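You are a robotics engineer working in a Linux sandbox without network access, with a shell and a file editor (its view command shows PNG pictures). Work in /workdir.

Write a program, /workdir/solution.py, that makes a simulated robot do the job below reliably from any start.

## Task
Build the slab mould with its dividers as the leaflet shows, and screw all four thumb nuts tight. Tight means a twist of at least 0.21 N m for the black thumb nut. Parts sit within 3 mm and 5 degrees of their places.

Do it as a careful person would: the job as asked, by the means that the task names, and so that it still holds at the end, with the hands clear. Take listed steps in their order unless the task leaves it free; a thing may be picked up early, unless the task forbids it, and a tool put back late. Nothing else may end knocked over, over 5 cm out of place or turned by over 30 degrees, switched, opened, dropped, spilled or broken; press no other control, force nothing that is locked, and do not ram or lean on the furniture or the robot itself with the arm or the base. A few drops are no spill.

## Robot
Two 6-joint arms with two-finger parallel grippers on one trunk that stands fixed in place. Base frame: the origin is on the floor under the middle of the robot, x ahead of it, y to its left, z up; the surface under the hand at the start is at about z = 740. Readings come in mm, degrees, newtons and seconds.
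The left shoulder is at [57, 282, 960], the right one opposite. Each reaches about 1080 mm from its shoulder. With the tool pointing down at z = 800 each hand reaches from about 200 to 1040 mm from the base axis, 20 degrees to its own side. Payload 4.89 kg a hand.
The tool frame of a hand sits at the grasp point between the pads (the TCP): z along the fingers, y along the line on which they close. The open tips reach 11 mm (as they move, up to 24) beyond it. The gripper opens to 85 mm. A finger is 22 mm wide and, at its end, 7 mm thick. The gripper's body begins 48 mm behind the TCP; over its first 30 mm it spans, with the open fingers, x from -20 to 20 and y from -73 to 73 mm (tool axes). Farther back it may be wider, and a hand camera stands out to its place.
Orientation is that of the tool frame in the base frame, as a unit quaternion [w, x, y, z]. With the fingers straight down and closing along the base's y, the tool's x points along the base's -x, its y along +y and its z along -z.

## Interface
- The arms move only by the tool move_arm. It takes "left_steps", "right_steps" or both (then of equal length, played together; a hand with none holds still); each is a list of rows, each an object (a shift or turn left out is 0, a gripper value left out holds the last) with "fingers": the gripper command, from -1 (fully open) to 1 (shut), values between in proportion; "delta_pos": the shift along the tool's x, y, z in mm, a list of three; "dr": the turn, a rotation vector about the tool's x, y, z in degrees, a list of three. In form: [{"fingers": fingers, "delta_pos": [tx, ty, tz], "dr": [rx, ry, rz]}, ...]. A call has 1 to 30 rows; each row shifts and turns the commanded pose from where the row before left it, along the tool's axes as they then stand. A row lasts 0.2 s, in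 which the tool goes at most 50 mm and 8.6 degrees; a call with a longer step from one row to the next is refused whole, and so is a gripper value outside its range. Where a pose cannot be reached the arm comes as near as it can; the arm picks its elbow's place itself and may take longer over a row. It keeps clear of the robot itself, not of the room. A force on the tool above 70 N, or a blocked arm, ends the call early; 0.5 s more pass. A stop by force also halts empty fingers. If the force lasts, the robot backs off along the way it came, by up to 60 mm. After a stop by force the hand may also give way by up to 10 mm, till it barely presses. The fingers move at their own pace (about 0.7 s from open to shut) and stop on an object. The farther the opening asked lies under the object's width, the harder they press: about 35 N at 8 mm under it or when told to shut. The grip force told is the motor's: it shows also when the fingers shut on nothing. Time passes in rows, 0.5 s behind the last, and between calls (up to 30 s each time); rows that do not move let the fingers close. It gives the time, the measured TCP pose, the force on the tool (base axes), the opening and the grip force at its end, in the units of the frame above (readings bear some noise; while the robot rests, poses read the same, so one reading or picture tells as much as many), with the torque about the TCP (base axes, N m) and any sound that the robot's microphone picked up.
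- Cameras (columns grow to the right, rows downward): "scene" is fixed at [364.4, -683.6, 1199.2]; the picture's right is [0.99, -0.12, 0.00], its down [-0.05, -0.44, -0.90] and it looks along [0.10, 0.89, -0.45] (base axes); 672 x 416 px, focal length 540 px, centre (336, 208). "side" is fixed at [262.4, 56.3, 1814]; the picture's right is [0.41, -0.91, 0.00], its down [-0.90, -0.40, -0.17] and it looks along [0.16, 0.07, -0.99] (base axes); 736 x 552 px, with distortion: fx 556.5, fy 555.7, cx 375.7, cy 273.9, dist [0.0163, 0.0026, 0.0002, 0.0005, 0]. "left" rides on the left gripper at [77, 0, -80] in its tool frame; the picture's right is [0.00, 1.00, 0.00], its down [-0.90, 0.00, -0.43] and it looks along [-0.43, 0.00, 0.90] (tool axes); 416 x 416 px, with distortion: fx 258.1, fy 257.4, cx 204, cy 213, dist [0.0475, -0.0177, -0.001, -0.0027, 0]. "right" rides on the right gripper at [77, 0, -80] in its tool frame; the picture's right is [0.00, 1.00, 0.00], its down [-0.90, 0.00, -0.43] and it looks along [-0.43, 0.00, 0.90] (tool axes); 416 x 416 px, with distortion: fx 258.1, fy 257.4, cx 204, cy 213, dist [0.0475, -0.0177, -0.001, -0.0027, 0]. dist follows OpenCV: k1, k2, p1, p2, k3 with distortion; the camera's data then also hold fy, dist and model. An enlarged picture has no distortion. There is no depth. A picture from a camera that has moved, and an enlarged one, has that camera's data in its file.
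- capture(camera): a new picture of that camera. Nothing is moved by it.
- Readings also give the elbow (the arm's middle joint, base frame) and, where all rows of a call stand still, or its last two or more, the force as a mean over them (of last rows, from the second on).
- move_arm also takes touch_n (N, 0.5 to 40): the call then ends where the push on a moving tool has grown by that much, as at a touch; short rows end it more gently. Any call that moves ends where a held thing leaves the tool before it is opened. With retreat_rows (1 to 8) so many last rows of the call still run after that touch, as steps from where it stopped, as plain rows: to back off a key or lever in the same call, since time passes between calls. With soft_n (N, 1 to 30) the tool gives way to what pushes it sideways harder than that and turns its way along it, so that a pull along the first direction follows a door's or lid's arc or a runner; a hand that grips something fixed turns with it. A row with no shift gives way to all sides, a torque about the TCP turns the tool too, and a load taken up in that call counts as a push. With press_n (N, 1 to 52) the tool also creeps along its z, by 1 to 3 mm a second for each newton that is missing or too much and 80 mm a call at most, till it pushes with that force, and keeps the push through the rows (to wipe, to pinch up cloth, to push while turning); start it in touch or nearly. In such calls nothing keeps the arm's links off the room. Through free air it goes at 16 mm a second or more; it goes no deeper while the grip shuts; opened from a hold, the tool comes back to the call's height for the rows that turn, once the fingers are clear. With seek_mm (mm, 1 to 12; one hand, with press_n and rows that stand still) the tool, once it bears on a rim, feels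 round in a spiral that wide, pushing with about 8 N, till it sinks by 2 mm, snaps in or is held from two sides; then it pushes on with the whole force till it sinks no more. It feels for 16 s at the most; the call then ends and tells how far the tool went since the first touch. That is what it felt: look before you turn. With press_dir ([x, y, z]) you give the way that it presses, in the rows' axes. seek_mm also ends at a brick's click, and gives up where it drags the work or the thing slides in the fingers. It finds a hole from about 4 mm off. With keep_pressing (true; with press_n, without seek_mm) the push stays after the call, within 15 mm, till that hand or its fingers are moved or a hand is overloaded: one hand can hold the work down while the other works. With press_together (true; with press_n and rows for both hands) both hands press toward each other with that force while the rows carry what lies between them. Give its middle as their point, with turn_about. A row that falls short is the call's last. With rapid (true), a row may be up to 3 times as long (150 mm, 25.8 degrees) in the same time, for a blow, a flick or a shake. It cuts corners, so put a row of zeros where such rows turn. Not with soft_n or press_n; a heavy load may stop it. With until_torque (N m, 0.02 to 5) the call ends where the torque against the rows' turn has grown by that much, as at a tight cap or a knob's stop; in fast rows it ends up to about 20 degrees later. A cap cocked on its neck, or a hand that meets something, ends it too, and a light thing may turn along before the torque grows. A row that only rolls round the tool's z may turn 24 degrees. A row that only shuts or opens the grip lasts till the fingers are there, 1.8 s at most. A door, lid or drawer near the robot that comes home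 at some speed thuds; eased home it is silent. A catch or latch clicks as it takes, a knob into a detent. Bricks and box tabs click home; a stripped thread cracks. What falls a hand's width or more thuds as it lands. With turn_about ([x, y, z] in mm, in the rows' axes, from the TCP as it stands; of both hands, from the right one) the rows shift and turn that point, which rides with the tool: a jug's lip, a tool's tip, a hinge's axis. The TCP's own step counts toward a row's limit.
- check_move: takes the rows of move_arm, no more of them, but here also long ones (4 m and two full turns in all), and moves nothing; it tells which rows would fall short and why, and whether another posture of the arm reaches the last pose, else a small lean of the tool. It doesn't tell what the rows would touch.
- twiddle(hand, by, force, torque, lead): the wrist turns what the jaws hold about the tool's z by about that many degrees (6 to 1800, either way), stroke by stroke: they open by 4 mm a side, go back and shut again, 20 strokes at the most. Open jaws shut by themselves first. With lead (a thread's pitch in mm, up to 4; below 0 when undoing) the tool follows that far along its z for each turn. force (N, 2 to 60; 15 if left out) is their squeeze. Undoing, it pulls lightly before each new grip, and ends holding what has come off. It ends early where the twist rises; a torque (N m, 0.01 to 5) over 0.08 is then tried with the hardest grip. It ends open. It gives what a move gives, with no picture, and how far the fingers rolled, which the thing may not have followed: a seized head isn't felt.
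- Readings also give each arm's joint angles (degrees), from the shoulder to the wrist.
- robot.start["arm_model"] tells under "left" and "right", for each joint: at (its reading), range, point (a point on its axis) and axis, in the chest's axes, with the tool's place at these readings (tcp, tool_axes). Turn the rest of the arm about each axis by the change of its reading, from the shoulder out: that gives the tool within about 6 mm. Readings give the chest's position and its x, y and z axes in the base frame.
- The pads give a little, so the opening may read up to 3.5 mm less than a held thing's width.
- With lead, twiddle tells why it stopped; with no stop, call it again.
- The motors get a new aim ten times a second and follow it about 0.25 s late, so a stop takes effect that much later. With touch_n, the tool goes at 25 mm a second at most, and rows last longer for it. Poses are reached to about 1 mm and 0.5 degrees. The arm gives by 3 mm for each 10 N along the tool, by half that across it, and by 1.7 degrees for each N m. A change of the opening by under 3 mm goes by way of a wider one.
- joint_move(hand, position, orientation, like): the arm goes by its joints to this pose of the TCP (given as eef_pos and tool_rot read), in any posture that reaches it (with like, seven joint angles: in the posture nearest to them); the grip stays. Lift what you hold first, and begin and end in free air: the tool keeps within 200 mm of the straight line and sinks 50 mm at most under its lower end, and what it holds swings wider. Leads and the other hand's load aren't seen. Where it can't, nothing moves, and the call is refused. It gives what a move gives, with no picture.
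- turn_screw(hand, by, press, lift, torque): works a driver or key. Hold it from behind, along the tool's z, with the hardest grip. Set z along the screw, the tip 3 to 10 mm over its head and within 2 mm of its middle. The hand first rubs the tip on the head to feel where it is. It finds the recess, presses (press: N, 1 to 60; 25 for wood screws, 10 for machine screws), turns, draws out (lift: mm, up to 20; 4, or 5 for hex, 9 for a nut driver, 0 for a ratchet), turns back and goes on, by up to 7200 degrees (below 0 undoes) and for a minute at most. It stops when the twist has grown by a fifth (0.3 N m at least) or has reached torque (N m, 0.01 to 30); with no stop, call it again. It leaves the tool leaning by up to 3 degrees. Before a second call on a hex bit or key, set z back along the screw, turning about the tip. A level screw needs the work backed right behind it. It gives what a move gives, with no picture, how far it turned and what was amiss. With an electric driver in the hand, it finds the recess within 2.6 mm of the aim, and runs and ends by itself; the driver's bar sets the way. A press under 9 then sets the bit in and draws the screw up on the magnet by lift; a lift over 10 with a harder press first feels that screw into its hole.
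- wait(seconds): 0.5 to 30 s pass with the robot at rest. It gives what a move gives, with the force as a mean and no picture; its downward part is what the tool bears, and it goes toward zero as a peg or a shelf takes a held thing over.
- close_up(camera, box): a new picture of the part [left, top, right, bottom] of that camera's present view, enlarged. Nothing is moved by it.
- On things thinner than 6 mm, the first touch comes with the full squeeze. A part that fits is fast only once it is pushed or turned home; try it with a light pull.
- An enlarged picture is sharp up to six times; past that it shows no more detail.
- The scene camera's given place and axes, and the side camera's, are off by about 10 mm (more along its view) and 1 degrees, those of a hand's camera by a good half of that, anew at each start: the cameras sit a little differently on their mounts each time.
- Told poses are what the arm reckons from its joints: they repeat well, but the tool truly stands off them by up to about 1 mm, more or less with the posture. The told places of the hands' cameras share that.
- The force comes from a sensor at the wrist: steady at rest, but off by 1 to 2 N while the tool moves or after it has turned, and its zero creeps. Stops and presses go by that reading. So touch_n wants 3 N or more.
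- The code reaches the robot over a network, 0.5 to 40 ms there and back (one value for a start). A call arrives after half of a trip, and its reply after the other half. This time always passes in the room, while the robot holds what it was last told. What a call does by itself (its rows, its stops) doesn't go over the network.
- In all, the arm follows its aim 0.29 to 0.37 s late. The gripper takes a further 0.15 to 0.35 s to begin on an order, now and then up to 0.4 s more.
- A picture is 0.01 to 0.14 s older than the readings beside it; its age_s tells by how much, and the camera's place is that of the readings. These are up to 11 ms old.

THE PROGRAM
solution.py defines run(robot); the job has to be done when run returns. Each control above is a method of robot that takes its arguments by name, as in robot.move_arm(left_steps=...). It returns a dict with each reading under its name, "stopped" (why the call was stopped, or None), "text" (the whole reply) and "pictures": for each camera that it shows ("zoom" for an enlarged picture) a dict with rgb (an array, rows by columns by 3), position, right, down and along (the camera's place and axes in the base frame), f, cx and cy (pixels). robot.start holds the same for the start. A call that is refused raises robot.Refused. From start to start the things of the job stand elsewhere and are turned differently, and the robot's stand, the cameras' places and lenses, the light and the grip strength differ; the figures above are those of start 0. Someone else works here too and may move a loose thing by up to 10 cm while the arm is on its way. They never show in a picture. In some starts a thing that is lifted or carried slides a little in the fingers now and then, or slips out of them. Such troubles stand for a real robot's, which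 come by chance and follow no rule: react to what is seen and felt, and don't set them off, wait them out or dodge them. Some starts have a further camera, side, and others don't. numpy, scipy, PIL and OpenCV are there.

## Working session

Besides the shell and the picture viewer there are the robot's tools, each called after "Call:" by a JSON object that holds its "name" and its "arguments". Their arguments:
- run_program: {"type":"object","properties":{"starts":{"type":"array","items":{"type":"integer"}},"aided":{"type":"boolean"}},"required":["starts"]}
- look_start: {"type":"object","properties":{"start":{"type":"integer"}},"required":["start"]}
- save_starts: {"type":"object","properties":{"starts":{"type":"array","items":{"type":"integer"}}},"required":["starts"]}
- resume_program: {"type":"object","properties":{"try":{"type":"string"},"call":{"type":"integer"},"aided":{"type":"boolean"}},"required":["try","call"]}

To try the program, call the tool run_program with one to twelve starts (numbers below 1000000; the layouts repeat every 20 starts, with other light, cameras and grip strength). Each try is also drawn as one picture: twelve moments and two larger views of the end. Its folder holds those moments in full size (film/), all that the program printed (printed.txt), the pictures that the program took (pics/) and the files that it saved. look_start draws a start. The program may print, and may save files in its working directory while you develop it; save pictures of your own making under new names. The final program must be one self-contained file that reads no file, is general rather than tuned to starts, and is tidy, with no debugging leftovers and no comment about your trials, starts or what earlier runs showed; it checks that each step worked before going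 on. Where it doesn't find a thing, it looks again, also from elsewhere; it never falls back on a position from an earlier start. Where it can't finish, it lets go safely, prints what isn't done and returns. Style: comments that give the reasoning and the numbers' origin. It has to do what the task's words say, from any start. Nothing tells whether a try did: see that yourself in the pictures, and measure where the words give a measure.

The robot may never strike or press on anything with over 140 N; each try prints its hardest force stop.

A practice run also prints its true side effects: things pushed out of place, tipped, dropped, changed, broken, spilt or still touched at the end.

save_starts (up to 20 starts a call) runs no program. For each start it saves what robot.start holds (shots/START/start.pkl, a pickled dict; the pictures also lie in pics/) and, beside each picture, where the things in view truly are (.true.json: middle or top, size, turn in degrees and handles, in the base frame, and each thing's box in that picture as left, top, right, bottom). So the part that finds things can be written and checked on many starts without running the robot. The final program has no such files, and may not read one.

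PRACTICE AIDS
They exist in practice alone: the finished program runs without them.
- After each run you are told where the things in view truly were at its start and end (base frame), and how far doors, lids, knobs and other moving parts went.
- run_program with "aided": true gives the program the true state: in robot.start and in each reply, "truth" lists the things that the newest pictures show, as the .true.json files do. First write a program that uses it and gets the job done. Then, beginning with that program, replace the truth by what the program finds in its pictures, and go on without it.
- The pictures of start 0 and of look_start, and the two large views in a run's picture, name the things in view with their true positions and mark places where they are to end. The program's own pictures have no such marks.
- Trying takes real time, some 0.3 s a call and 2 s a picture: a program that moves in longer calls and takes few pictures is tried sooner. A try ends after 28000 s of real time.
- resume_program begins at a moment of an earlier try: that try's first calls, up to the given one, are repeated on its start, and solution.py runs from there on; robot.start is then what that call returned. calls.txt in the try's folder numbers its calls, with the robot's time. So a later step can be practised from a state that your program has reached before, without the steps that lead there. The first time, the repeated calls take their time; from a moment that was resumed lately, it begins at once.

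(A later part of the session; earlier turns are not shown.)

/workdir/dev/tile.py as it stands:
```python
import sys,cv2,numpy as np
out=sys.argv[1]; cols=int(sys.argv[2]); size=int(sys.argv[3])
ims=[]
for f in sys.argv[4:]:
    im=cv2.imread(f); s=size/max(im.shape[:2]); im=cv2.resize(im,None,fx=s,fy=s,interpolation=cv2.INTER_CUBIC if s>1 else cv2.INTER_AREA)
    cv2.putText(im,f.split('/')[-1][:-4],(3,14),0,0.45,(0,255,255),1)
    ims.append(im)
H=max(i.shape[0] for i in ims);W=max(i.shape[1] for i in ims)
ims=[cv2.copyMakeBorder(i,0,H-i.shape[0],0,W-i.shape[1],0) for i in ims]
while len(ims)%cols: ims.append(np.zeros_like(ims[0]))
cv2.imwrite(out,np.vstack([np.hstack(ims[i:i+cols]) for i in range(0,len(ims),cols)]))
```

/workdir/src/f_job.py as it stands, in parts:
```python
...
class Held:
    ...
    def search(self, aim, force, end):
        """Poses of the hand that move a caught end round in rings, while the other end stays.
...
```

Call:
{"name": "run_program", "arguments": {"starts": [41,30,39,54,60,63,65,69,71,72,75,76], "aided": true}}

```text
start 41: the program ran to its end; ended at 2237 s after 1017 calls; force stops 0; side effects: none; picture: runs/029_start41/film.png
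truly, at the start (base frame, mm): mould base middle [614.0, 119.0, 782.0], turned 94.0 degrees; long mould wall middle [512.0, 518.0, 762.0], turned 0.0 degrees; short mould wall middle [455.0, 421.0, 762.0], turned 99.0 degrees; long divider middle [528.0, -249.0, 783.0], turned 6.0 degrees; dark batten middle [421.0, 232.0, 747.0], turned 179.0 degrees; long mould wall middle [504.0, 617.0, 762.0], turned -166.0 degrees; short mould wall middle [566.0, 354.0, 762.0], turned -102.0 degrees; long divider middle [531.0, -285.0, 783.0], turned 6.0 degrees; dark batten middle [364.0, 222.0, 747.0], turned 4.0 degrees; short divider middle [513.0, -106.0, 783.0], turned 6.0 degrees; short divider middle [516.0, -141.0, 783.0], turned 6.0 degrees; short divider middle [520.0, -177.0, 783.0], turned 6.0 degrees; short divider middle [524.0, -213.0, 783.0], turned 6.0 degrees; black thumb nut middle [706.0, -93.0, 749.0], turned 48.0 degrees; black thumb nut middle [363.0, -163.0, 749.0], turned 146.0 degrees; black thumb nut middle [437.0, -38.0, 749.0], turned 21.0 degrees
truly, at the end (base frame, mm): mould base middle [613.0, 120.0, 782.0], turned 94.0 degrees; long mould wall middle [524.0, 115.0, 779.0], turned -86.0 degrees; short mould wall middle [620.0, 5.0, 779.0], turned 94.0 degrees; long divider middle [585.0, 119.0, 788.0], turned -86.0 degrees; dark batten middle [604.0, 252.0, 809.0], turned 93.0 degrees; long mould wall middle [701.0, 126.0, 779.0], turned 94.0 degrees; short mould wall middle [605.0, 236.0, 779.0], turned -86.0 degrees; long divider middle [639.0, 122.0, 788.0], turned -86.0 degrees; dark batten middle [622.0, -11.0, 809.0], turned 94.0 degrees; short divider middle [608.0, 186.0, 788.0], turned 4.0 degrees; short divider middle [611.0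, 142.0, 788.0], turned 4.0 degrees; short divider middle [614.0, 98.0, 788.0], turned 4.0 degrees; short divider middle [617.0, 54.0, 788.0], turned 4.0 degrees; black thumb nut middle [710.0, -6.0, 825.0], turned 138.0 degrees; black thumb nut middle [532.0, -18.0, 825.0], turned -126.0 degrees; black thumb nut middle [516.0, 246.0, 825.0], turned 109.0 degrees

start 30: the program ran to its end; ended at 2516 s after 1293 calls; force stops 0; side effects: none; picture: runs/029_start30/film.png
truly, at the start (base frame, mm): mould base middle [590.0, 181.0, 782.0], turned -85.0 degrees; long mould wall middle [513.0, 555.0, 762.0], turned -1.0 degrees; short mould wall middle [495.0, 657.0, 762.0], turned -129.0 degrees; long divider middle [614.0, -155.0, 783.0], turned 1.0 degrees; dark batten middle [414.0, 197.0, 747.0], turned -4.0 degrees; long mould wall middle [537.0, 478.0, 762.0], turned -16.0 degrees; short mould wall middle [606.0, 386.0, 762.0], turned -92.0 degrees; long divider middle [615.0, -191.0, 783.0], turned 1.0 degrees; dark batten middle [351.0, 278.0, 747.0], turned -1.0 degrees; short divider middle [613.0, -11.0, 783.0], turned 1.0 degrees; short divider middle [613.0, -47.0, 783.0], turned 1.0 degrees; short divider middle [614.0, -83.0, 783.0], turned 1.0 degrees; short divider middle [614.0, -119.0, 783.0], turned 1.0 degrees; black thumb nut middle [341.0, -24.0, 749.0], turned -71.0 degrees; black thumb nut middle [327.0, 109.0, 749.0], turned 8.0 degrees; black thumb nut middle [480.0, -18.0, 749.0], turned 167.0 degrees
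truly, at the end (base frame, mm): mould base middle [590.0, 181.0, 782.0], turned -85.0 degrees; long mould wall middle [679.0, 188.0, 779.0], turned 95.0 degrees; short mould wall middle [580.0, 296.0, 779.0], turned -85.0 degrees; long divider middle [563.0, 178.0, 788.0], turned -85.0 degrees; dark batten middle [579.0, 312.0, 809.0], turned -85.0 degrees; long mould wall middle [501.0, 173.0, 779.0], turned -85.0 degrees; short mould wall middle [600.0, 65.0, 779.0], turned 95.0 degrees; long divider middle [617.0, 183.0, 788.0], turned -85.0 degrees; dark batten middle [601.0, 50.0, 809.0], turned -85.0 degrees; short divider middle [585.0, 247.0, 788.0], turned 5.0 degrees; short divider middle [588.0, 202.0, 788.0], turned 5.0 degrees; short divider middle [592.0, 159.0, 788.0], turned 5.0 degrees; short divider middle [596.0, 115.0, 788.0], turned 5.0 degrees; black thumb nut middle [690.0, 57.0, 825.0], turned 18.0 degrees; black thumb nut middle [668.0, 320.0, 825.0], turned 106.0 degrees; black thumb nut middle [490.0, 305.0, 825.0], turned 167.0 degrees
Trying again: the batten is no longer where it was seen
Trying again: the thumb nut has slipped out of the fingers
Trying again: the left arm was stopped on its way: stopped in row 1 (left hand): the held thing left the tool; the commanded pose is now the measured one
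Trying again: no loose thumb nut is to be seen
Trying again: no loose thumb nut is to be seen
Trying again: no loose thumb nut is to be seen
Trying again: no loose thumb nut is to be seen
Trying again: no loose thumb nut is to be seen
Trying again: no loose thumb nut is to be seen
Trying again: no loose thumb nut is to be seen
le "solution.py", line 1704, in work
    self.fill(seats)
    ~~~~~~~~~^^^^^^^
  File "solution.py", line 1699, in fill
    raise GiveUp(f"no {seats[0].kind.name} went in at {ATTEMPTS} attempts")
<run_path>.GiveUp: no thumb nut went in at 9 attempts

start 39: the program ran to its end; ended at 2359 s after 1069 calls; force stops 0; side effects: none; picture: runs/029_start39/film.png
truly, at the start (base frame, mm): mould base middle [497.0, -2.0, 782.0], turned 82.0 degrees; long mould wall middle [481.0, 417.0, 762.0], turned -23.0 degrees; short mould wall middle [390.0, 252.0, 762.0], turned -98.0 degrees; long divider middle [451.0, -396.0, 783.0], turned -30.0 degrees; dark batten middle [327.0, 40.0, 747.0], turned 1.0 degrees; long mould wall middle [449.0, 305.0, 762.0], turned -2.0 degrees; short mould wall middle [449.0, 187.0, 762.0], turned -87.0 degrees; long divider middle [433.0, -427.0, 783.0], turned -30.0 degrees; dark batten middle [277.0, 76.0, 747.0], turned -177.0 degrees; short divider middle [524.0, -271.0, 783.0], turned -30.0 degrees; short divider middle [506.0, -302.0, 783.0], turned -30.0 degrees; short divider middle [488.0, -334.0, 783.0], turned -30.0 degrees; short divider middle [470.0, -365.0, 783.0], turned -30.0 degrees; black thumb nut middle [221.0, 219.0, 749.0], turned -140.0 degrees; black thumb nut middle [342.0, -153.0, 749.0], turned 170.0 degrees; black thumb nut middle [298.0, -222.0, 749.0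], turned 125.0 degrees
truly, at the end (base frame, mm): mould base middle [496.0, -2.0, 782.0], turned 81.0 degrees; long mould wall middle [585.0, -16.0, 779.0], turned 81.0 degrees; short mould wall middle [514.0, 112.0, 779.0], turned -98.0 degrees; long divider middle [470.0, 2.0, 788.0], turned 81.0 degrees; dark batten middle [516.0, 129.0, 809.0], turned 81.0 degrees; long mould wall middle [408.0, 10.0, 779.0], turned -98.0 degrees; short mould wall middle [479.0, -117.0, 779.0], turned 82.0 degrees; long divider middle [523.0, -6.0, 788.0], turned 81.0 degrees; dark batten middle [477.0, -133.0, 809.0], turned -98.0 degrees; short divider middle [506.0, 63.0, 788.0], turned -8.0 degrees; short divider middle [499.0, 20.0, 788.0], turned -9.0 degrees; short divider middle [493.0, -23.0, 788.0], turned -8.0 degrees; short divider middle [487.0, -68.0, 788.0], turned -8.0 degrees; black thumb nut middle [604.0, 115.0, 825.0], turned -49.0 degrees; black thumb nut middle [428.0, 141.0, 825.0], turned -93.0 degrees; black thumb nut middle [388.0, -120.0, 825.0], turned 12.0 degrees
Trying again: the right arm cannot reach [222. 219. 795.]

start 54: the program ran to its end; ended at 2417 s after 1064 calls; force stops 0; side effects: none; picture: runs/029_start54/film.png
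truly, at the start (base frame, mm): mould base middle [476.0, 135.0, 782.0], turned 91.0 degrees; long mould wall middle [432.0, 565.0, 762.0], turned -12.0 degrees; short mould wall middle [350.0, 379.0, 762.0], turned -90.0 degrees; long divider middle [461.0, -248.0, 783.0], turned -11.0 degrees; dark batten middle [314.0, 174.0, 747.0], turned -3.0 degrees; long mould wall middle [397.0, 466.0, 762.0], turned 5.0 degrees; short mould wall middle [469.0, 332.0, 762.0], turned -84.0 degrees; long divider middle [455.0, -283.0, 783.0], turned -11.0 degrees; dark batten middle [261.0, 227.0, 747.0], turned -2.0 degrees; short divider middle [488.0, -106.0, 783.0], turned -11.0 degrees; short divider middle [481.0, -142.0, 783.0], turned -11.0 degrees; short divider middle [475.0, -177.0, 783.0], turned -11.0 degrees; short divider middle [468.0, -213.0, 783.0], turned -11.0 degrees; black thumb nut middle [276.0, -4.0, 749.0], turned -154.0 degrees; black thumb nut middle [306.0, -167.0, 749.0], turned 83.0 degrees; black thumb nut middle [225.0, 89.0, 749.0], turned -19.0 degrees
truly, at the end (base frame, mm): mould base middle [475.0, 135.0, 782.0], turned 91.0 degrees; long mould wall middle [564.0, 136.0, 779.0], turned 91.0 degrees; short mould wall middle [474.0, 251.0, 779.0], turned -89.0 degrees; long divider middle [448.0, 136.0, 788.0], turned -89.0 degrees; dark batten middle [473.0, 268.0, 809.0], turned -89.0 degrees; long mould wall middle [386.0, 134.0, 779.0], turned -89.0 degrees; short mould wall middle [477.0, 20.0, 779.0], turned 90.0 degrees; long divider middle [502.0, 137.0, 788.0], turned -89.0 degrees; dark batten middle [477.0, 3.0, 809.0], turned -89.0 degrees; short divider middle [475.0, 202.0, 788.0], turned 1.0 degrees; short divider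 middle [475.0, 158.0, 788.0], turned 1.0 degrees; short divider middle [476.0, 114.0, 788.0], turned 1.0 degrees; short divider middle [476.0, 70.0, 788.0], turned 1.0 degrees; black thumb nut middle [384.0, 266.0, 825.0], turned 43.0 degrees; black thumb nut middle [389.0, 2.0, 825.0], turned 172.0 degrees; black thumb nut middle [562.0, 269.0, 825.0], turned 72.0 degrees

start 60: the program ran to its end; ended at 2217 s after 1035 calls; force stops 0; side effects: none; picture: runs/029_start60/film.png
truly, at the start (base frame, mm): mould base middle [525.0, 164.0, 782.0], turned -91.0 degrees; long mould wall middle [553.0, 572.0, 762.0], turned 15.0 degrees; short mould wall middle [438.0, 408.0, 762.0], turned -94.0 degrees; long divider middle [478.0, -209.0, 783.0], turned 0.0 degrees; dark batten middle [355.0, 190.0, 747.0], turned 1.0 degrees; long mould wall middle [437.0, 464.0, 762.0], turned 0.0 degrees; short mould wall middle [477.0, 352.0, 762.0], turned 96.0 degrees; long divider middle [478.0, -245.0, 783.0], turned 0.0 degrees; dark batten middle [295.0, 257.0, 747.0], turned 179.0 degrees; short divider middle [478.0, -65.0, 783.0], turned 0.0 degrees; short divider middle [478.0, -101.0, 783.0], turned 0.0 degrees; short divider middle [478.0, -137.0, 783.0], turned 0.0 degrees; short divider middle [478.0, -173.0, 783.0], turned 0.0 degrees; black thumb nut middle [640.0, -114.0, 749.0], turned -38.0 degrees; black thumb nut middle [306.0, 79.0, 749.0], turned -176.0 degrees; black thumb nut middle [337.0, -116.0, 749.0], turned -6.0 degrees
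truly, at the end (base frame, mm): mould base middle [525.0, 163.0, 782.0], turned -91.0 degrees; long mould wall middle [615.0, 161.0, 779.0], turned 89.0 degrees; short mould wall middle [527.0, 278.0, 779.0], turned -91.0 degrees; long divider middle [498.0, 163.0, 788.0], turned 89.0 degrees; dark batten middle [528.0, 294.0, 809.0], turned 89.0 degrees; long mould wall middle [436.0, 164.0, 779.0], turned -91.0 degrees; short mould wall middle [523.0, 47.0, 779.0], turned 89.0 degrees; long divider middle [552.0, 162.0, 788.0], turned 89.0 degrees; dark batten middle [524.0, 31.0, 809.0], turned 89.0 degrees; short divider middle [526.0, 228.0, 788.0], turned -1.0 degrees; short divider middle [525.0, 184.0, 788.0], turned -1.0 degrees; short divider middle [525.0, 141.0, 788.0], turned -1.0 degrees; short divider middle [524.0, 96.0, 788.0], turned -1.0 degrees; black thumb nut middle [612.0, 29.0, 825.0], turned 43.0 degrees; black thumb nut middle [617.0, 293.0, 825.0], turned -82.0 degrees; black thumb nut middle [434.0, 33.0, 825.0], turned 90.0 degrees
Trying again: the thumb nut is no longer where it was seen

start 63: the program ran to its end; ended at 2315 s after 1021 calls; force stops 0; side effects: none; picture: runs/029_start63/film.png
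truly, at the start (base frame, mm): mould base middle [533.0, 97.0, 782.0], turned -80.0 degrees; long mould wall middle [534.0, 489.0, 762.0], turned 14.0 degrees; short mould wall middle [543.0, 348.0, 762.0], turned 79.0 degrees; long divider middle [532.0, -270.0, 783.0], turned -3.0 degrees; dark batten middle [374.0, 157.0, 747.0], turned 0.0 degrees; long mould wall middle [487.0, 411.0, 762.0], turned -3.0 degrees; short mould wall middle [488.0, 290.0, 762.0], turned -90.0 degrees; long divider middle [530.0, -306.0, 783.0], turned -3.0 degrees; dark batten middle [306.0, 173.0, 747.0], turned 8.0 degrees; short divider middle [540.0, -127.0, 783.0], turned -3.0 degrees; short divider middle [538.0, -163.0, 783.0], turned -3.0 degrees; short divider middle [536.0, -199.0, 783.0], turned -3.0 degrees; short divider middle [534.0, -235.0, 783.0], turned -3.0 degrees; black thumb nut middle [329.0, -87.0, 749.0], turned -138.0 degrees; black thumb nut middle [337.0, -342.0, 749.0], turned 107.0 degrees; black thumb nut middle [384.0, -173.0, 749.0], turned 52.0 degrees
truly, at the end (base frame, mm): mould base middle [531.0, 98.0, 782.0], turned -80.0 degrees; long mould wall middle [619.0, 113.0, 779.0], turned 100.0 degrees; short mould wall middle [552.0, -17.0, 779.0], turned 100.0 degrees; long divider middle [505.0, 93.0, 788.0], turned -80.0 degrees; dark batten middle [508.0, 227.0, 809.0], turned -80.0 degrees; long mould wall middle [444.0, 81.0, 779.0], turned -80.0 degrees; short mould wall middle [510.0, 211.0, 779.0], turned -80.0 degrees; long divider middle [558.0, 102.0, 788.0], turned -80.0 degrees; dark batten middle [554.0, -33.0, 809.0], turned 100.0 degrees; short divider middle [520.0, 163.0, 788.0], turned 10.0 degrees; short divider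 middle [527.0, 119.0, 788.0], turned 10.0 degrees; short divider middle [535.0, 76.0, 788.0], turned 11.0 degrees; short divider middle [543.0, 32.0, 788.0], turned 10.0 degrees; black thumb nut middle [420.0, 211.0, 825.0], turned -40.0 degrees; black thumb nut middle [467.0, -48.0, 825.0], turned -11.0 degrees; black thumb nut middle [642.0, -16.0, 825.0], turned 134.0 degrees

start 65: the program ran to its end; ended at 2014 s after 1038 calls; force stops 0; side effects: none; picture: runs/029_start65/film.png
truly, at the start (base frame, mm): mould base middle [597.0, 137.0, 782.0], turned -96.0 degrees; long mould wall middle [568.0, 576.0, 762.0], turned -24.0 degrees; short mould wall middle [545.0, 393.0, 762.0], turned -95.0 degrees; long divider middle [526.0, -226.0, 783.0], turned 4.0 degrees; dark batten middle [438.0, 161.0, 747.0], turned 0.0 degrees; long mould wall middle [517.0, 450.0, 762.0], turned 4.0 degrees; short mould wall middle [580.0, 329.0, 762.0], turned -83.0 degrees; long divider middle [529.0, -262.0, 783.0], turned 4.0 degrees; dark batten middle [373.0, 155.0, 747.0], turned -175.0 degrees; short divider middle [516.0, -82.0, 783.0], turned 4.0 degrees; short divider middle [518.0, -118.0, 783.0], turned 4.0 degrees; short divider middle [521.0, -154.0, 783.0], turned 4.0 degrees; short divider middle [524.0, -190.0, 783.0], turned 4.0 degrees; black thumb nut middle [422.0, -7.0, 749.0], turned -180.0 degrees; black thumb nut middle [706.0, -61.0, 749.0], turned 163.0 degrees; black thumb nut middle [366.0, -193.0, 749.0], turned -54.0 degrees
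truly, at the end (base frame, mm): mould base middle [597.0, 138.0, 782.0], turned -96.0 degrees; long mould wall middle [685.0, 128.0, 779.0], turned 84.0 degrees; short mould wall middle [608.0, 253.0, 779.0], turned -96.0 degrees; long divider middle [570.0, 141.0, 788.0], turned 84.0 degrees; dark batten middle [611.0, 269.0, 809.0], turned -96.0 degrees; long mould wall middle [508.0, 147.0, 779.0], turned -96.0 degrees; short mould wall middle [585.0, 22.0, 779.0], turned 84.0 degrees; long divider middle [623.0, 135.0, 788.0], turned 84.0 degrees; dark batten middle [582.0, 7.0, 809.0], turned -96.0 degrees; short divider middle [604.0, 203.0, 788.0], turned -6.0 degrees; short divider middle [599.0, 160.0, 788.0], turned -6.0 degrees; short divider middle [594.0, 116.0, 788.0], turned -6.0 degrees; short divider middle [590.0, 72.0, 788.0], turned -6.0 degrees; black thumb nut middle [699.0, 260.0, 825.0], turned -95.0 degrees; black thumb nut middle [737.0, 13.0, 749.0], turned -77.0 degrees; black thumb nut middle [366.0, -193.0, 749.0], turned -54.0 degrees
Trying again: the thumb nut is no longer where it was seen

    ~~~~~~~~~~~~^^^^^^^^^^^^^^^^^^^^
  File "solution.py", line 1598, in fit_nut
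    raise GiveUp(f"the {seat.name} does not run down its thread and come tight")
<run_path>.GiveUp: the far right thumb nut does not run down its thread and come tight

start 69: the program ran to its end; ended at 2218 s after 1013 calls; force stops 0; side effects: none; picture: runs/029_start69/film.png
truly, at the start (base frame, mm): mould base middle [560.0, -21.0, 782.0], turned -89.0 degrees; long mould wall middle [519.0, 428.0, 762.0], turned 179.0 degrees; short mould wall middle [603.0, 369.0, 762.0], turned 100.0 degrees; long divider middle [548.0, -404.0, 783.0], turned 0.0 degrees; dark batten middle [376.0, 39.0, 747.0], turned 0.0 degrees; long mould wall middle [562.0, 273.0, 762.0], turned -161.0 degrees; short mould wall middle [497.0, 174.0, 762.0], turned -94.0 degrees; long divider middle [548.0, -440.0, 783.0], turned 0.0 degrees; dark batten middle [303.0, 55.0, 747.0], turned 8.0 degrees; short divider middle [548.0, -260.0, 783.0], turned 0.0 degrees; short divider middle [548.0, -296.0, 783.0], turned 0.0 degrees; short divider middle [548.0, -332.0, 783.0], turned 0.0 degrees; short divider middle [548.0, -368.0, 783.0], turned 0.0 degrees; black thumb nut middle [372.0, -123.0, 749.0], turned -70.0 degrees; black thumb nut middle [427.0, -234.0, 749.0], turned 27.0 degrees; black thumb nut middle [314.0, -164.0, 749.0], turned 164.0 degrees
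truly, at the end (base frame, mm): mould base middle [558.0, -20.0, 782.0], turned -89.0 degrees; long mould wall middle [647.0, -18.0, 779.0], turned 91.0 degrees; short mould wall middle [560.0, -135.0, 779.0], turned 91.0 degrees; long divider middle [531.0, -20.0, 788.0], turned -89.0 degrees; dark batten middle [555.0, 113.0, 809.0], turned 91.0 degrees; long mould wall middle [469.0, -21.0, 779.0], turned -89.0 degrees; short mould wall middle [555.0, 97.0, 779.0], turned -89.0 degrees; long divider middle [585.0, -19.0, 788.0], turned -89.0 degrees; dark batten middle [560.0, -151.0, 809.0], turned 91.0 degrees; short divider middle [556.0, 46.0, 788.0], turned 1.0 degrees; short divider middle [557.0, 2.0, 788.0], turned 1.0 degrees; short divider middle [558.0, -41.0, 788.0], turned 1.0 degrees; short divider middle [559.0, -86.0, 788.0], turned 1.0 degrees; black thumb nut middle [644.0, 114.0, 825.0], turned 28.0 degrees; black thumb nut middle [649.0, -150.0, 825.0], turned 83.0 degrees; black thumb nut middle [466.0, 111.0, 825.0], turned -105.0 degrees

start 71: the program ran to its end; ended at 2317 s after 1040 calls; force stops 0; side effects: none; picture: runs/029_start71/film.png
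truly, at the start (base frame, mm): mould base middle [561.0, 107.0, 782.0], turned 86.0 degrees; long mould wall middle [487.0, 445.0, 762.0], turned -2.0 degrees; short mould wall middle [502.0, 290.0, 762.0], turned 89.0 degrees; long divider middle [458.0, -291.0, 783.0], turned -19.0 degrees; dark batten middle [372.0, 166.0, 747.0], turned -9.0 degrees; long mould wall middle [553.0, 382.0, 762.0], turned -8.0 degrees; short mould wall middle [407.0, 536.0, 762.0], turned 97.0 degrees; long divider middle [446.0, -325.0, 783.0], turned -19.0 degrees; dark batten middle [295.0, 144.0, 747.0], turned -9.0 degrees; short divider middle [506.0, -155.0, 783.0], turned -19.0 degrees; short divider middle [494.0, -189.0, 783.0], turned -19.0 degrees; short divider middle [482.0, -223.0, 783.0], turned -19.0 degrees; short divider middle [470.0, -257.0, 783.0], turned -19.0 degrees; black thumb nut middle [367.0, 368.0, 749.0], turned 40.0 degrees; black thumb nut middle [353.0, -52.0, 749.0], turned 13.0 degrees; black thumb nut middle [408.0, -55.0, 749.0], turned 98.0 degrees
truly, at the end (base frame, mm): mould base middle [560.0, 108.0, 782.0], turned 87.0 degrees; long mould wall middle [649.0, 104.0, 779.0], turned 87.0 degrees; short mould wall middle [568.0, 225.0, 779.0], turned -93.0 degrees; long divider middle [533.0, 111.0, 788.0], turned 86.0 degrees; dark batten middle [567.0, 241.0, 809.0], turned -93.0 degrees; long mould wall middle [471.0, 114.0, 779.0], turned -93.0 degrees; short mould wall middle [553.0, -6.0, 779.0], turned 87.0 degrees; long divider middle [587.0, 108.0, 788.0], turned 86.0 degrees; dark batten middle [552.0, -24.0, 809.0], turned -93.0 degrees; short divider middle [565.0, 175.0, 788.0], turned -3.0 degrees; short divider middle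 [562.0, 131.0, 788.0], turned -3.0 degrees; short divider middle [558.0, 87.0, 788.0], turned -4.0 degrees; short divider middle [556.0, 43.0, 788.0], turned -3.0 degrees; black thumb nut middle [657.0, 235.0, 825.0], turned 132.0 degrees; black thumb nut middle [479.0, 245.0, 825.0], turned 104.0 degrees; black thumb nut middle [641.0, -29.0, 825.0], turned -168.0 degrees

start 72: the program ran to its end; ended at 2447 s after 1094 calls; force stops 0; side effects: none; picture: runs/029_start72/film.png
truly, at the start (base frame, mm): mould base middle [558.0, 74.0, 782.0], turned -85.0 degrees; long mould wall middle [441.0, 480.0, 762.0], turned -3.0 degrees; short mould wall middle [455.0, 555.0, 762.0], turned -99.0 degrees; long divider middle [550.0, -305.0, 783.0], turned -5.0 degrees; dark batten middle [373.0, 100.0, 747.0], turned 8.0 degrees; long mould wall middle [450.0, 405.0, 762.0], turned 12.0 degrees; short mould wall middle [487.0, 332.0, 762.0], turned -86.0 degrees; long divider middle [546.0, -341.0, 783.0], turned -5.0 degrees; dark batten middle [312.0, 165.0, 747.0], turned 0.0 degrees; short divider middle [563.0, -162.0, 783.0], turned -5.0 degrees; short divider middle [560.0, -197.0, 783.0], turned -5.0 degrees; short divider middle [556.0, -233.0, 783.0], turned -5.0 degrees; short divider middle [553.0, -269.0, 783.0], turned -5.0 degrees; black thumb nut middle [303.0, -19.0, 749.0], turned -122.0 degrees; black thumb nut middle [290.0, -146.0, 749.0], turned -126.0 degrees; black thumb nut middle [332.0, -292.0, 749.0], turned 90.0 degrees
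truly, at the end (base frame, mm): mould base middle [557.0, 73.0, 782.0], turned -85.0 degrees; long mould wall middle [646.0, 81.0, 779.0], turned 95.0 degrees; short mould wall middle [547.0, 188.0, 779.0], turned -85.0 degrees; long divider middle [530.0, 71.0, 788.0], turned -85.0 degrees; dark batten middle [545.0, 204.0, 809.0], turned 95.0 degrees; long mould wall middle [468.0, 65.0, 779.0], turned -85.0 degrees; short mould wall middle [568.0, -42.0, 779.0], turned 95.0 degrees; long divider middle [584.0, 76.0, 788.0], turned -85.0 degrees; dark batten middle [568.0, -58.0, 809.0], turned -85.0 degrees; short divider middle [551.0, 139.0, 788.0], turned 5.0 degrees; short divider middle [555.0, 95.0, 788.0], turned 5.0 degrees; short divider middle [559.0, 51.0, 788.0], turned 5.0 degrees; short divider middle [563.0, 7.0, 788.0], turned 5.0 degrees; black thumb nut middle [457.0, 197.0, 825.0], turned -30.0 degrees; black thumb nut middle [657.0, -50.0, 825.0], turned -91.0 degrees; black thumb nut middle [480.0, -66.0, 825.0], turned 179.0 degrees
Trying again: the short divider has slipped out of the fingers

start 75: the program ran to its end; ended at 2621 s after 1200 calls; force stops 0; side effects: none; picture: runs/029_start75/film.png
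truly, at the start (base frame, mm): mould base middle [466.0, 32.0, 782.0], turned -95.0 degrees; long mould wall middle [400.0, 370.0, 762.0], turned 175.0 degrees; short mould wall middle [463.0, 285.0, 762.0], turned -82.0 degrees; long divider middle [406.0, -355.0, 783.0], turned -7.0 degrees; dark batten middle [318.0, 109.0, 747.0], turned 0.0 degrees; long mould wall middle [477.0, 452.0, 762.0], turned 178.0 degrees; short mould wall middle [460.0, 222.0, 762.0], turned -84.0 degrees; long divider middle [402.0, -391.0, 783.0], turned -7.0 degrees; dark batten middle [254.0, 123.0, 747.0], turned -7.0 degrees; short divider middle [424.0, -212.0, 783.0], turned -7.0 degrees; short divider middle [419.0, -248.0, 783.0], turned -7.0 degrees; short divider middle [415.0, -284.0, 783.0], turned -7.0 degrees; short divider middle [411.0, -319.0, 783.0], turned -7.0 degrees; black thumb nut middle [232.0, -144.0, 749.0], turned 95.0 degrees; black thumb nut middle [565.0, -213.0, 749.0], turned 75.0 degrees; black thumb nut middle [259.0, -212.0, 749.0], turned -120.0 degrees
truly, at the end (base frame, mm): mould base middle [464.0, 33.0, 782.0], turned -95.0 degrees; long mould wall middle [375.0, 42.0, 779.0], turned -95.0 degrees; short mould wall middle [476.0, 149.0, 779.0], turned -95.0 degrees; long divider middle [438.0, 36.0, 788.0], turned 85.0 degrees; dark batten middle [476.0, 165.0, 809.0], turned -95.0 degrees; long mould wall middle [554.0, 25.0, 779.0], turned 85.0 degrees; short mould wall middle [454.0, -82.0, 779.0], turned 85.0 degrees; long divider middle [491.0, 31.0, 788.0], turned 85.0 degrees; dark batten middle [452.0, -98.0, 809.0], turned -95.0 degrees; short divider middle [470.0, 100.0, 788.0], turned -5.0 degrees; short divider middle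 [466.0, 55.0, 788.0], turned -5.0 degrees; short divider middle [463.0, 12.0, 788.0], turned -5.0 degrees; short divider middle [459.0, -32.0, 788.0], turned -5.0 degrees; black thumb nut middle [387.0, 172.0, 825.0], turned -153.0 degrees; black thumb nut middle [364.0, -91.0, 825.0], turned -41.0 degrees; black thumb nut middle [541.0, -107.0, 825.0], turned -5.0 degrees
Trying again: the long wall has slipped out of the fingers

start 76: the program ran to its end; ended at 2325 s after 1044 calls; force stops 0; side effects: none; picture: runs/029_start76/film.png
truly, at the start (base frame, mm): mould base middle [556.0, 24.0, 782.0], turned -94.0 degrees; long mould wall middle [486.0, 414.0, 762.0], turned 178.0 degrees; short mould wall middle [573.0, 266.0, 762.0], turned -85.0 degrees; long divider middle [546.0, -354.0, 783.0], turned -7.0 degrees; dark batten middle [375.0, 18.0, 747.0], turned 0.0 degrees; long mould wall middle [458.0, 360.0, 762.0], turned 0.0 degrees; short mould wall middle [504.0, 215.0, 762.0], turned 98.0 degrees; long divider middle [542.0, -389.0, 783.0], turned -7.0 degrees; dark batten middle [302.0, 123.0, 747.0], turned -7.0 degrees; short divider middle [565.0, -211.0, 783.0], turned -7.0 degrees; short divider middle [560.0, -247.0, 783.0], turned -7.0 degrees; short divider middle [556.0, -282.0, 783.0], turned -7.0 degrees; short divider middle [551.0, -318.0, 783.0], turned -7.0 degrees; black thumb nut middle [277.0, -30.0, 749.0], turned 155.0 degrees; black thumb nut middle [296.0, -175.0, 749.0], turned 99.0 degrees; black thumb nut middle [408.0, -166.0, 749.0], turned 74.0 degrees
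truly, at the end (base frame, mm): mould base middle [555.0, 25.0, 782.0], turned -95.0 degrees; long mould wall middle [645.0, 18.0, 779.0], turned 85.0 degrees; short mould wall middle [565.0, 140.0, 779.0], turned -94.0 degrees; long divider middle [528.0, 27.0, 788.0], turned 85.0 degrees; dark batten middle [566.0, 157.0, 809.0], turned -95.0 degrees; long mould wall middle [466.0, 31.0, 779.0], turned -95.0 degrees; short mould wall middle [546.0, -91.0, 779.0], turned 86.0 degrees; long divider middle [582.0, 23.0, 788.0], turned 85.0 degrees; dark batten middle [545.0, -106.0, 809.0], turned -95.0 degrees; short divider middle [560.0, 90.0, 788.0], turned -4.0 degrees; short divider middle [557.0, 47.0, 788.0], turned -5.0 degrees; short divider middle [553.0, 3.0, 788.0], turned -5.0 degrees; short divider middle [549.0, -41.0, 788.0], turned -4.0 degrees; black thumb nut middle [654.0, 149.0, 825.0], turned -116.0 degrees; black thumb nut middle [634.0, -114.0, 825.0], turned -158.0 degrees; black thumb nut middle [477.0, 163.0, 825.0], turned -79.0 degrees
Trying again: the short divider has slipped out of the fingers
```

```bash
cd /workdir; awk '/== .*thumb nut/{c++} c>=3' runs/029_start30/log.txt | cut -c1-220 | grep -v "^  align\|missed by" | head -50
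```

```text
== far right thumb nut left t 1957.0 grip [0.00 0.00 12.00 | 0.00 0.00 0.00]
   stud score 0.79 contrast 0.99 spread 5.5
  guide off [ 0.82 -0.67  0.  ]
  sight [0.32 0.63 0.00 | -0.00 0.00 0.00] 0.73 0.58 g -0.02 gap 37.2
  sight [-0.09 0.21 0.00 | 0.00 0.00 0.00] 0.83 0.96 g 0.00 gap 28.8
  in hand [0.84 0.21 -12.16 | 0.00 0.00 0.00]
stopped: stopped in row 18 (left hand): the force on the tool changed by as much as was asked; the commanded pose now lies on the row's line, as far along as the tool got
  nut down [0.05 0.31 7.10 | 0.06 0.32 -0.01]
  twiddled 340.0 False [0.58 0.06 6.00 | -159.89 -0.07 -0.09] gap 43.6
  twiddled 1160.0 False [0.73 0.57 2.90 | 100.04 0.02 -0.34] gap 44.4
  twiddled 643.0 True [0.98 -0.01 -0.30 | -113.02 -0.08 -0.33] gap 42.8
#### saved at call 1074 done 15 t 2169.8
inspect thumb nut [420.00 -60.00 757.64 | 0.00 0.00 0.00] -> [419.50 -62.00 757.64 | 0.00 0.00 0.00] [0.99]
  fits [419.46 -61.56 757.64 | 0.00 0.00 0.00] along 1.00 across 1.00 g 0.00 [(np.float64(1.0), np.float64(1.0), 758)]
== near right thumb nut left t 2176.3 grip [0.00 0.00 12.00 | 0.00 0.00 0.00]
   stud score 0.69 contrast 1.00 spread 8.5
  guide off [-0.74  0.18  0.  ]
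  sight [-0.19 0.60 0.00 | -0.00 0.00 -0.00] 0.77 0.69 g -0.01 gap 36.8
  sight [-0.23 0.13 0.00 | -0.00 0.00 -0.00] 0.81 1.00 g -0.00 gap 28.4
  in hand [-0.17 0.13 -11.66 | 0.00 0.11 0.00]
!! failure: the thumb nut has slipped out of the fingers
stopped: stopped in row 1 (left hand): the held thing left the tool; the commanded pose is now the measured one
!! failure: the left arm was stopped on its way: stopped in row 1 (left hand): the held thing left the tool; the commanded pose is now the measured one
#### saved at call 1098 done 15 t 2207.0
guesses thumb nut [(0.78, 498.0, -32.0, 759.0), (0.25, 582.0, 72.0, 835.0), (0.25, 574.0, 286.0, 835.0)]
inspect thumb nut [498.00 -32.00 759.15 | 0.00 0.00 0.00] -> [497.50 -34.00 759.15 | 0.00 0.00 0.00] [0.79]
  fits [502.54 -34.45 759.15 | 0.00 0.00 0.00] along 0.21 across 0.06 g -0.01 [(np.float64(0.21), np.float64(0.06), 759)]
guesses thumb nut [(0.78, 498.0, -32.0, 758.0)]
inspect thumb nut [498.00 -32.00 757.64 | 0.00 0.00 0.00] -> [499.00 -34.00 757.64 | 0.00 0.00 0.00] [0.82]
  fits [494.10 -32.89 757.64 | 0.00 0.00 0.00] along 0.19 across 0.25 g -0.09 [(np.float64(0.19), np.float64(0.25), 758)]
!! failure: no loose thumb nut is to be seen
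#### saved at call 1145 done 15 t 2279.1
guesses thumb nut [(0.79, 498.0, -32.0, 759.0)]
inspect thumb nut [498.00 -32.00 759.15 | 0.00 0.00 0.00] -> [497.50 -34.00 759.15 | 0.00 0.00 0.00] [0.8]
  fits [502.24 -35.48 759.15 | 0.00 0.00 0.00] along 0.17 across 0.08 g 0.10 [(np.float64(0.17), np.float64(0.08), 759)]
!! failure: no loose thumb nut is to be seen
#### saved at call 1167 done 15 t 2314.4
guesses thumb nut [(0.78, 498.0, -32.0, 758.0), (0.25, 574.0, 286.0, 834.0)]
inspect thumb nut [498.00 -32.00 757.64 | 0.00 0.00 0.00] -> [499.00 -34.00 757.64 | 0.00 0.00 0.00] [0.8]
  fits [493.87 -33.34 757.64 | 0.00 0.00 0.00] along 0.17 across 0.29 g 0.20 [(np.float64(0.17), np.float64(0.29), 758)]
!! failure: no loose thumb nut is to be seen
#### saved at call 1191 done 15 t 2352.2
guesses thumb nut [(0.78, 498.0, -32.0, 759.0), (0.26, 574.0, 286.0, 835.0)]
inspect thumb nut [498.00 -32.00 759.15 | 0.00 0.00 0.00] -> [497.50 -34.00 759.15 | 0.00 0.00 0.00] [0.81]
  fits [502.19 -36.12 759.15 | 0.00 0.00 0.00] along 0.19 across 0.10 g -0.04 [(np.float64(0.19), np.float64(0.1), 759)]
!! failure: no loose thumb nut is to be seen
#### saved at call 1216 done 15 t 2392.5
guesses thumb nut [(0.77, 498.0, -32.0, 759.0), (0.26, 574.0, 286.0, 835.0)]
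inspect thumb nut [498.00 -32.00 759.15 | 0.00 0.00 0.00] -> [497.50 -34.00 759.15 | 0.00 0.00 0.00] [0.81]
  fits [502.60 -34.19 759.15 | 0.00 0.00 0.00] along 0.21 across 0.08 g -0.05 [(np.float64(0.21), np.float64(0.08), 759)]
```

```bash
cd /workdir && awk '/== .*thumb nut/{c++} c>=2' runs/029_start65/log.txt | cut -c1-200 | grep -v "^  align" | head -60
```

```text
== near left thumb nut left t 1696.7 grip [0.00 0.00 12.00 | 0.00 0.00 0.00]
   stud score 0.75 contrast 1.00 spread 6.9
  guide off [0.51 0.69 0.  ]
  sight [0.89 -0.26 0.00 | 0.00 0.00 0.00] 0.79 0.60 g -0.02 gap 37.2
  sight [1.12 0.10 0.00 | -0.00 0.00 0.00] 0.83 1.00 g 0.00 gap 29.1
  in hand [0.32 0.10 -12.07 | 0.00 0.00 0.00]
stopped: stopped in row 18 (left hand): the force on the tool changed by as much as was asked; the commanded pose now lies on the row's line, as far along as the tool got
  nut down [-0.15 -0.33 7.50 | -0.27 0.08 -0.08]
  twiddled 340.0 False [0.57 -0.57 6.60 | -159.79 0.11 -0.23] gap 44.0
  twiddled 1140.0 False [0.43 -0.08 3.30 | 119.82 -0.57 0.46] gap 44.0
  twiddled 675.0 True [0.53 -0.07 1.80 | -86.03 -0.11 0.34] gap 43.7
#### saved at call 987 done 14 t 1908.5
missed by [1.80 -0.37 0.72 | -0.11 -0.11 -0.23]
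inspect thumb nut [706.00 -60.00 759.45 | 0.00 0.00 0.00] -> [704.00 -60.50 759.45 | 0.00 0.00 0.00] [0.99]
  fits [705.05 -60.07 759.45 | 0.00 0.00 0.00] along 0.90 across 0.79 g -0.00 [(np.float64(0.9), np.float64(0.79), 759)]
== far right thumb nut right t 1918.5 grip [0.00 0.00 12.00 | 0.00 0.00 0.00]
   stud score 0.86 contrast 0.99 spread 2.9
  guide off [ 1.4  -0.23  0.  ]
!!TRUE new place black thumb nut [652.0, -64.0, 749.0] yaw 141.0 tilt 0 call 1004 t 1940.9
  sight [-1.25 3.75 0.00 | -0.00 0.00 0.00] 0.00 0.00 g 0.00 gap 36.9
!! failure: the thumb nut is no longer where it was seen
#### saved at call 1005 done 14 t 1943.7
inspect thumb nut [705.05 -60.07 759.45 | 0.00 0.00 0.00] -> [652.05 -63.57 759.45 | 0.00 0.00 0.00] [0.65]
inspect thumb nut [652.05 -63.57 759.45 | 0.00 0.00 0.00] -> [651.55 -64.07 759.45 | 0.00 0.00 0.00] [1.0]
  fits [651.54 -63.72 759.45 | 0.00 0.00 0.00] along 1.00 across 0.98 g -0.01 [(np.float64(1.0), np.float64(0.98), 759)]
== far right thumb nut right t 1947.4 grip [0.00 0.00 12.00 | 60.00 0.00 0.00]
   stud score 0.86 contrast 0.98 spread 3.0
  guide off [-0.1 -0.1  0. ]
  sight [0.52 -0.68 0.00 | 0.00 0.00 -0.00] 0.62 0.73 g -0.00 gap 37.5
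  sight [-0.01 0.01 0.00 | -0.00 0.00 -0.00] 0.79 0.96 g 0.08 gap 28.8
  in hand [-0.07 0.01 -11.65 | 0.00 0.14 0.00]
stopped: stopped in row 17 (right hand): the force on the tool changed by as much as was asked; the commanded pose now lies on the row's line, as far along as the tool got
  nut down [-0.11 -0.43 7.50 | -0.04 -0.19 -0.07]
  twiddled 150.0 False [4.08 0.04 9.09 | 30.13 -0.03 -0.14] gap 0.0
Traceback (most recent call last):
  File "solution.py", line 1832, in run
    job.work()
    ~~~~~~~~^^
  File "solution.py", line 1704, in work
    self.fill(seats)
    ~~~~~~~~~^^^^^^^
  File "solution.py", line 1690, in fill
    if (seat := self.attempt(seats, number)) is not None:
                ~~~~~~~~~~~~^^^^^^^^^^^^^^^
  File "solution.py", line 1818, in _wrapped
    return _attempt(self, *a)
  File "solution.py", line 1674, in attempt
    return self.attempt_standing(hand, place, seats, skip=number // 2)
           ~~~~~~~~~~~~~~~~~~~~~^^^^^^^^^^^^^^^^^^^^^^^^^^^^^^^^^^^^^^
  File "solution.py", line 1637, in attempt_standing
    self.fit_nut(held, seat, target)
    ~~~~~~~~~~~~^^^^^^^^^^^^^^^^^^^^
  File "solution.py", line 1598, in fit_nut
    raise GiveUp(f"the {seat.name} does not run down its thread and come tight")
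<run_path>.GiveUp: the far right thumb nut does not run down its thread and come tight
```

```bash
cd /workdir && cat > dev/pic_at.py <<'E'
import glob,re,sys
def pic_at(run):
    calls=[l.split() for l in open(f'/workdir/runs/{run}/calls.txt')]
    cu=[int(c[0]) for c in calls if 'close_up' in c]
    pics=sorted(glob.glob(f'/workdir/runs/{run}/pics/*_zoom.png'),key=lambda p:int(re.search(r'(\d+)_zoom',p).group(1)))
    return dict(zip(cu,pics))
if __name__=='__main__':
    m=pic_at(sys.argv[1]); a,b=int(sys.argv[2]),int(sys.argv[3])
    print(' '.join(p for c,p in m.items() if a<=c<=b))
E
python3 dev/pic_at.py 029_start30 1112 1125; tail -22 runs/029_start65/calls.txt; python3 dev/tile.py view/t.png 4 330 $(python3 dev/pic_at.py 029_start30 1116 1122 | tr ' ' '\n' | tail -2) $(python3 dev/pic_at.py 029_start65 1006 1040)
```

```text
/workdir/runs/029_start30/pics/1180_zoom.png /workdir/runs/029_start30/pics/1182_zoom.png /workdir/runs/029_start30/pics/1184_zoom.png /workdir/runs/029_start30/pics/1187_zoom.png /workdir/runs/029_start30/pics/1188_zoom.png /workdir/runs/029_start30/pics/1191_zoom.png /workdir/runs/029_start30/pics/1193_zoom.png
1017 1956.3 s close_up
1018 1959.0 s move_arm
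1019 1963.5 s move_arm
1020 1964.8 s move_arm
1021 1964.8 s close_up
1022 1966.2 s move_arm
1023 1968.1 s move_arm
1024 1969.4 s move_arm
1025 1969.4 s close_up
1026 1971.0 s move_arm
1027 1973.5 s move_arm
1028 1974.8 s move_arm
1029 1977.5 s move_arm
1030 1980.4 s move_arm
1031 1981.3 s move_arm
1032 1982.6 s move_arm
1033 1984.1 s move_arm
1034 1985.6 s move_arm
1035 1986.5 s move_arm
1036 1987.8 s move_arm
1037 1991.6 s move_arm
1038 2013.9 s twiddle
```

View /workdir/view/t.png

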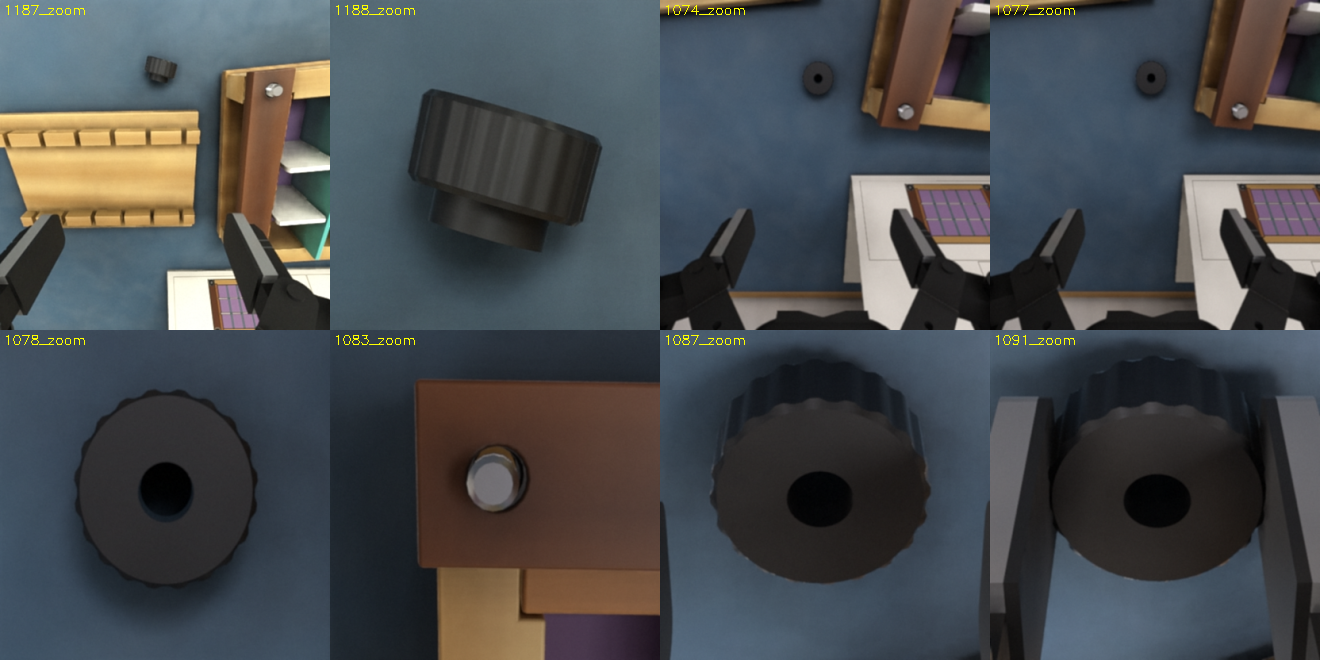

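```bash
cd /workdir && ls runs/029_start65 runs/029_start65/film | grep -v state; grep -c "TRUE slid" runs/029*/log.txt | tr '\n' ' '; echo; cat runs/02[489]*/log.txt | grep -A1 "nut down" | grep -v "^--" | paste - - | awk '{print $3,$4,$5,"|",$11,$13,$14,$15,$NF}' | tr -d '[' | sort -k3 -n | awk 'NR%8==0 || $3>7.55 || $5<340' | head -50
```

```text
runs/029_start65:
calls.txt
film
film.png
log.txt
pics
printed.txt
solution.py

runs/029_start65/film:
00_0s.png
01_56s.png
02_111s.png
03_190s.png
04_300s.png
05_460s.png
06_639s.png
07_840s.png
08_1035s.png
09_1276s.png
10_1628s.png
11_2014s.png
runs/029_start30/log.txt:0 runs/029_start39/log.txt:0 runs/029_start41/log.txt:0 runs/029_start54/log.txt:0 runs/029_start60/log.txt:0 runs/029_start63/log.txt:0 runs/029_start65/log.txt:0 runs/029_start69/log.txt:0 runs/029_start71/log.txt:0 runs/029_start72/log.txt:0 runs/029_start75/log.txt:0 runs/029_start76/log.txt:0 
True 0.12 -0.15 | twiddled False 1.01 0.02 42.4
True 0.36 0.14 | twiddled False -0.05 0.21 42.4
0.11 -0.39 6.70 | 340.0 -1.38 -0.52 5.60 42.3
-0.32 0.42 7.10 | 340.0 -1.18 -0.05 6.29 43.8
-0.20 0.39 7.20 | 340.0 -0.69 0.35 9.60 42.3
0.19 0.05 7.20 | 340.0 -0.24 0.42 6.20 44.4
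0.17 0.11 7.30 | 340.0 -0.53 0.15 6.40 44.4
-0.08 0.27 7.40 | 340.0 -0.08 0.37 6.30 43.8
-0.35 0.05 7.40 | 340.0 0.49 -0.38 6.30 42.3
0.30 0.03 7.40 | 340.0 -0.22 0.19 6.30 43.7
-0.11 -0.43 7.50 | 150.0 4.08 0.04 9.09 0.0
0.00 0.27 7.50 | 340.0 -0.92 0.59 6.80 43.7
-0.07 -0.24 7.60 | 340.0 0.75 -0.37 6.90 43.7
-0.36 0.19 7.60 | 340.0 0.24 0.24 6.70 43.9
-0.96 0.38 7.60 | 340.0 -0.78 0.50 6.60 43.9
0.10 -0.11 7.60 | 340.0 -1.10 -0.01 6.39 44.5
0.10 0.15 7.60 | 340.0 0.20 0.16 6.60 43.6
0.37 -0.16 7.60 | 340.0 -1.03 -0.19 6.30 43.6
-0.16 -0.15 7.70 | 340.0 -0.17 -0.05 6.80 44.5
-0.18 -0.26 7.70 | 340.0 -0.88 -0.32 6.50 42.7
-0.31 0.27 8.00 | 340.0 -0.20 0.18 6.90 44.4
0.06 -0.05 9.20 | 340.0 0.57 -0.10 8.50 43.7
```

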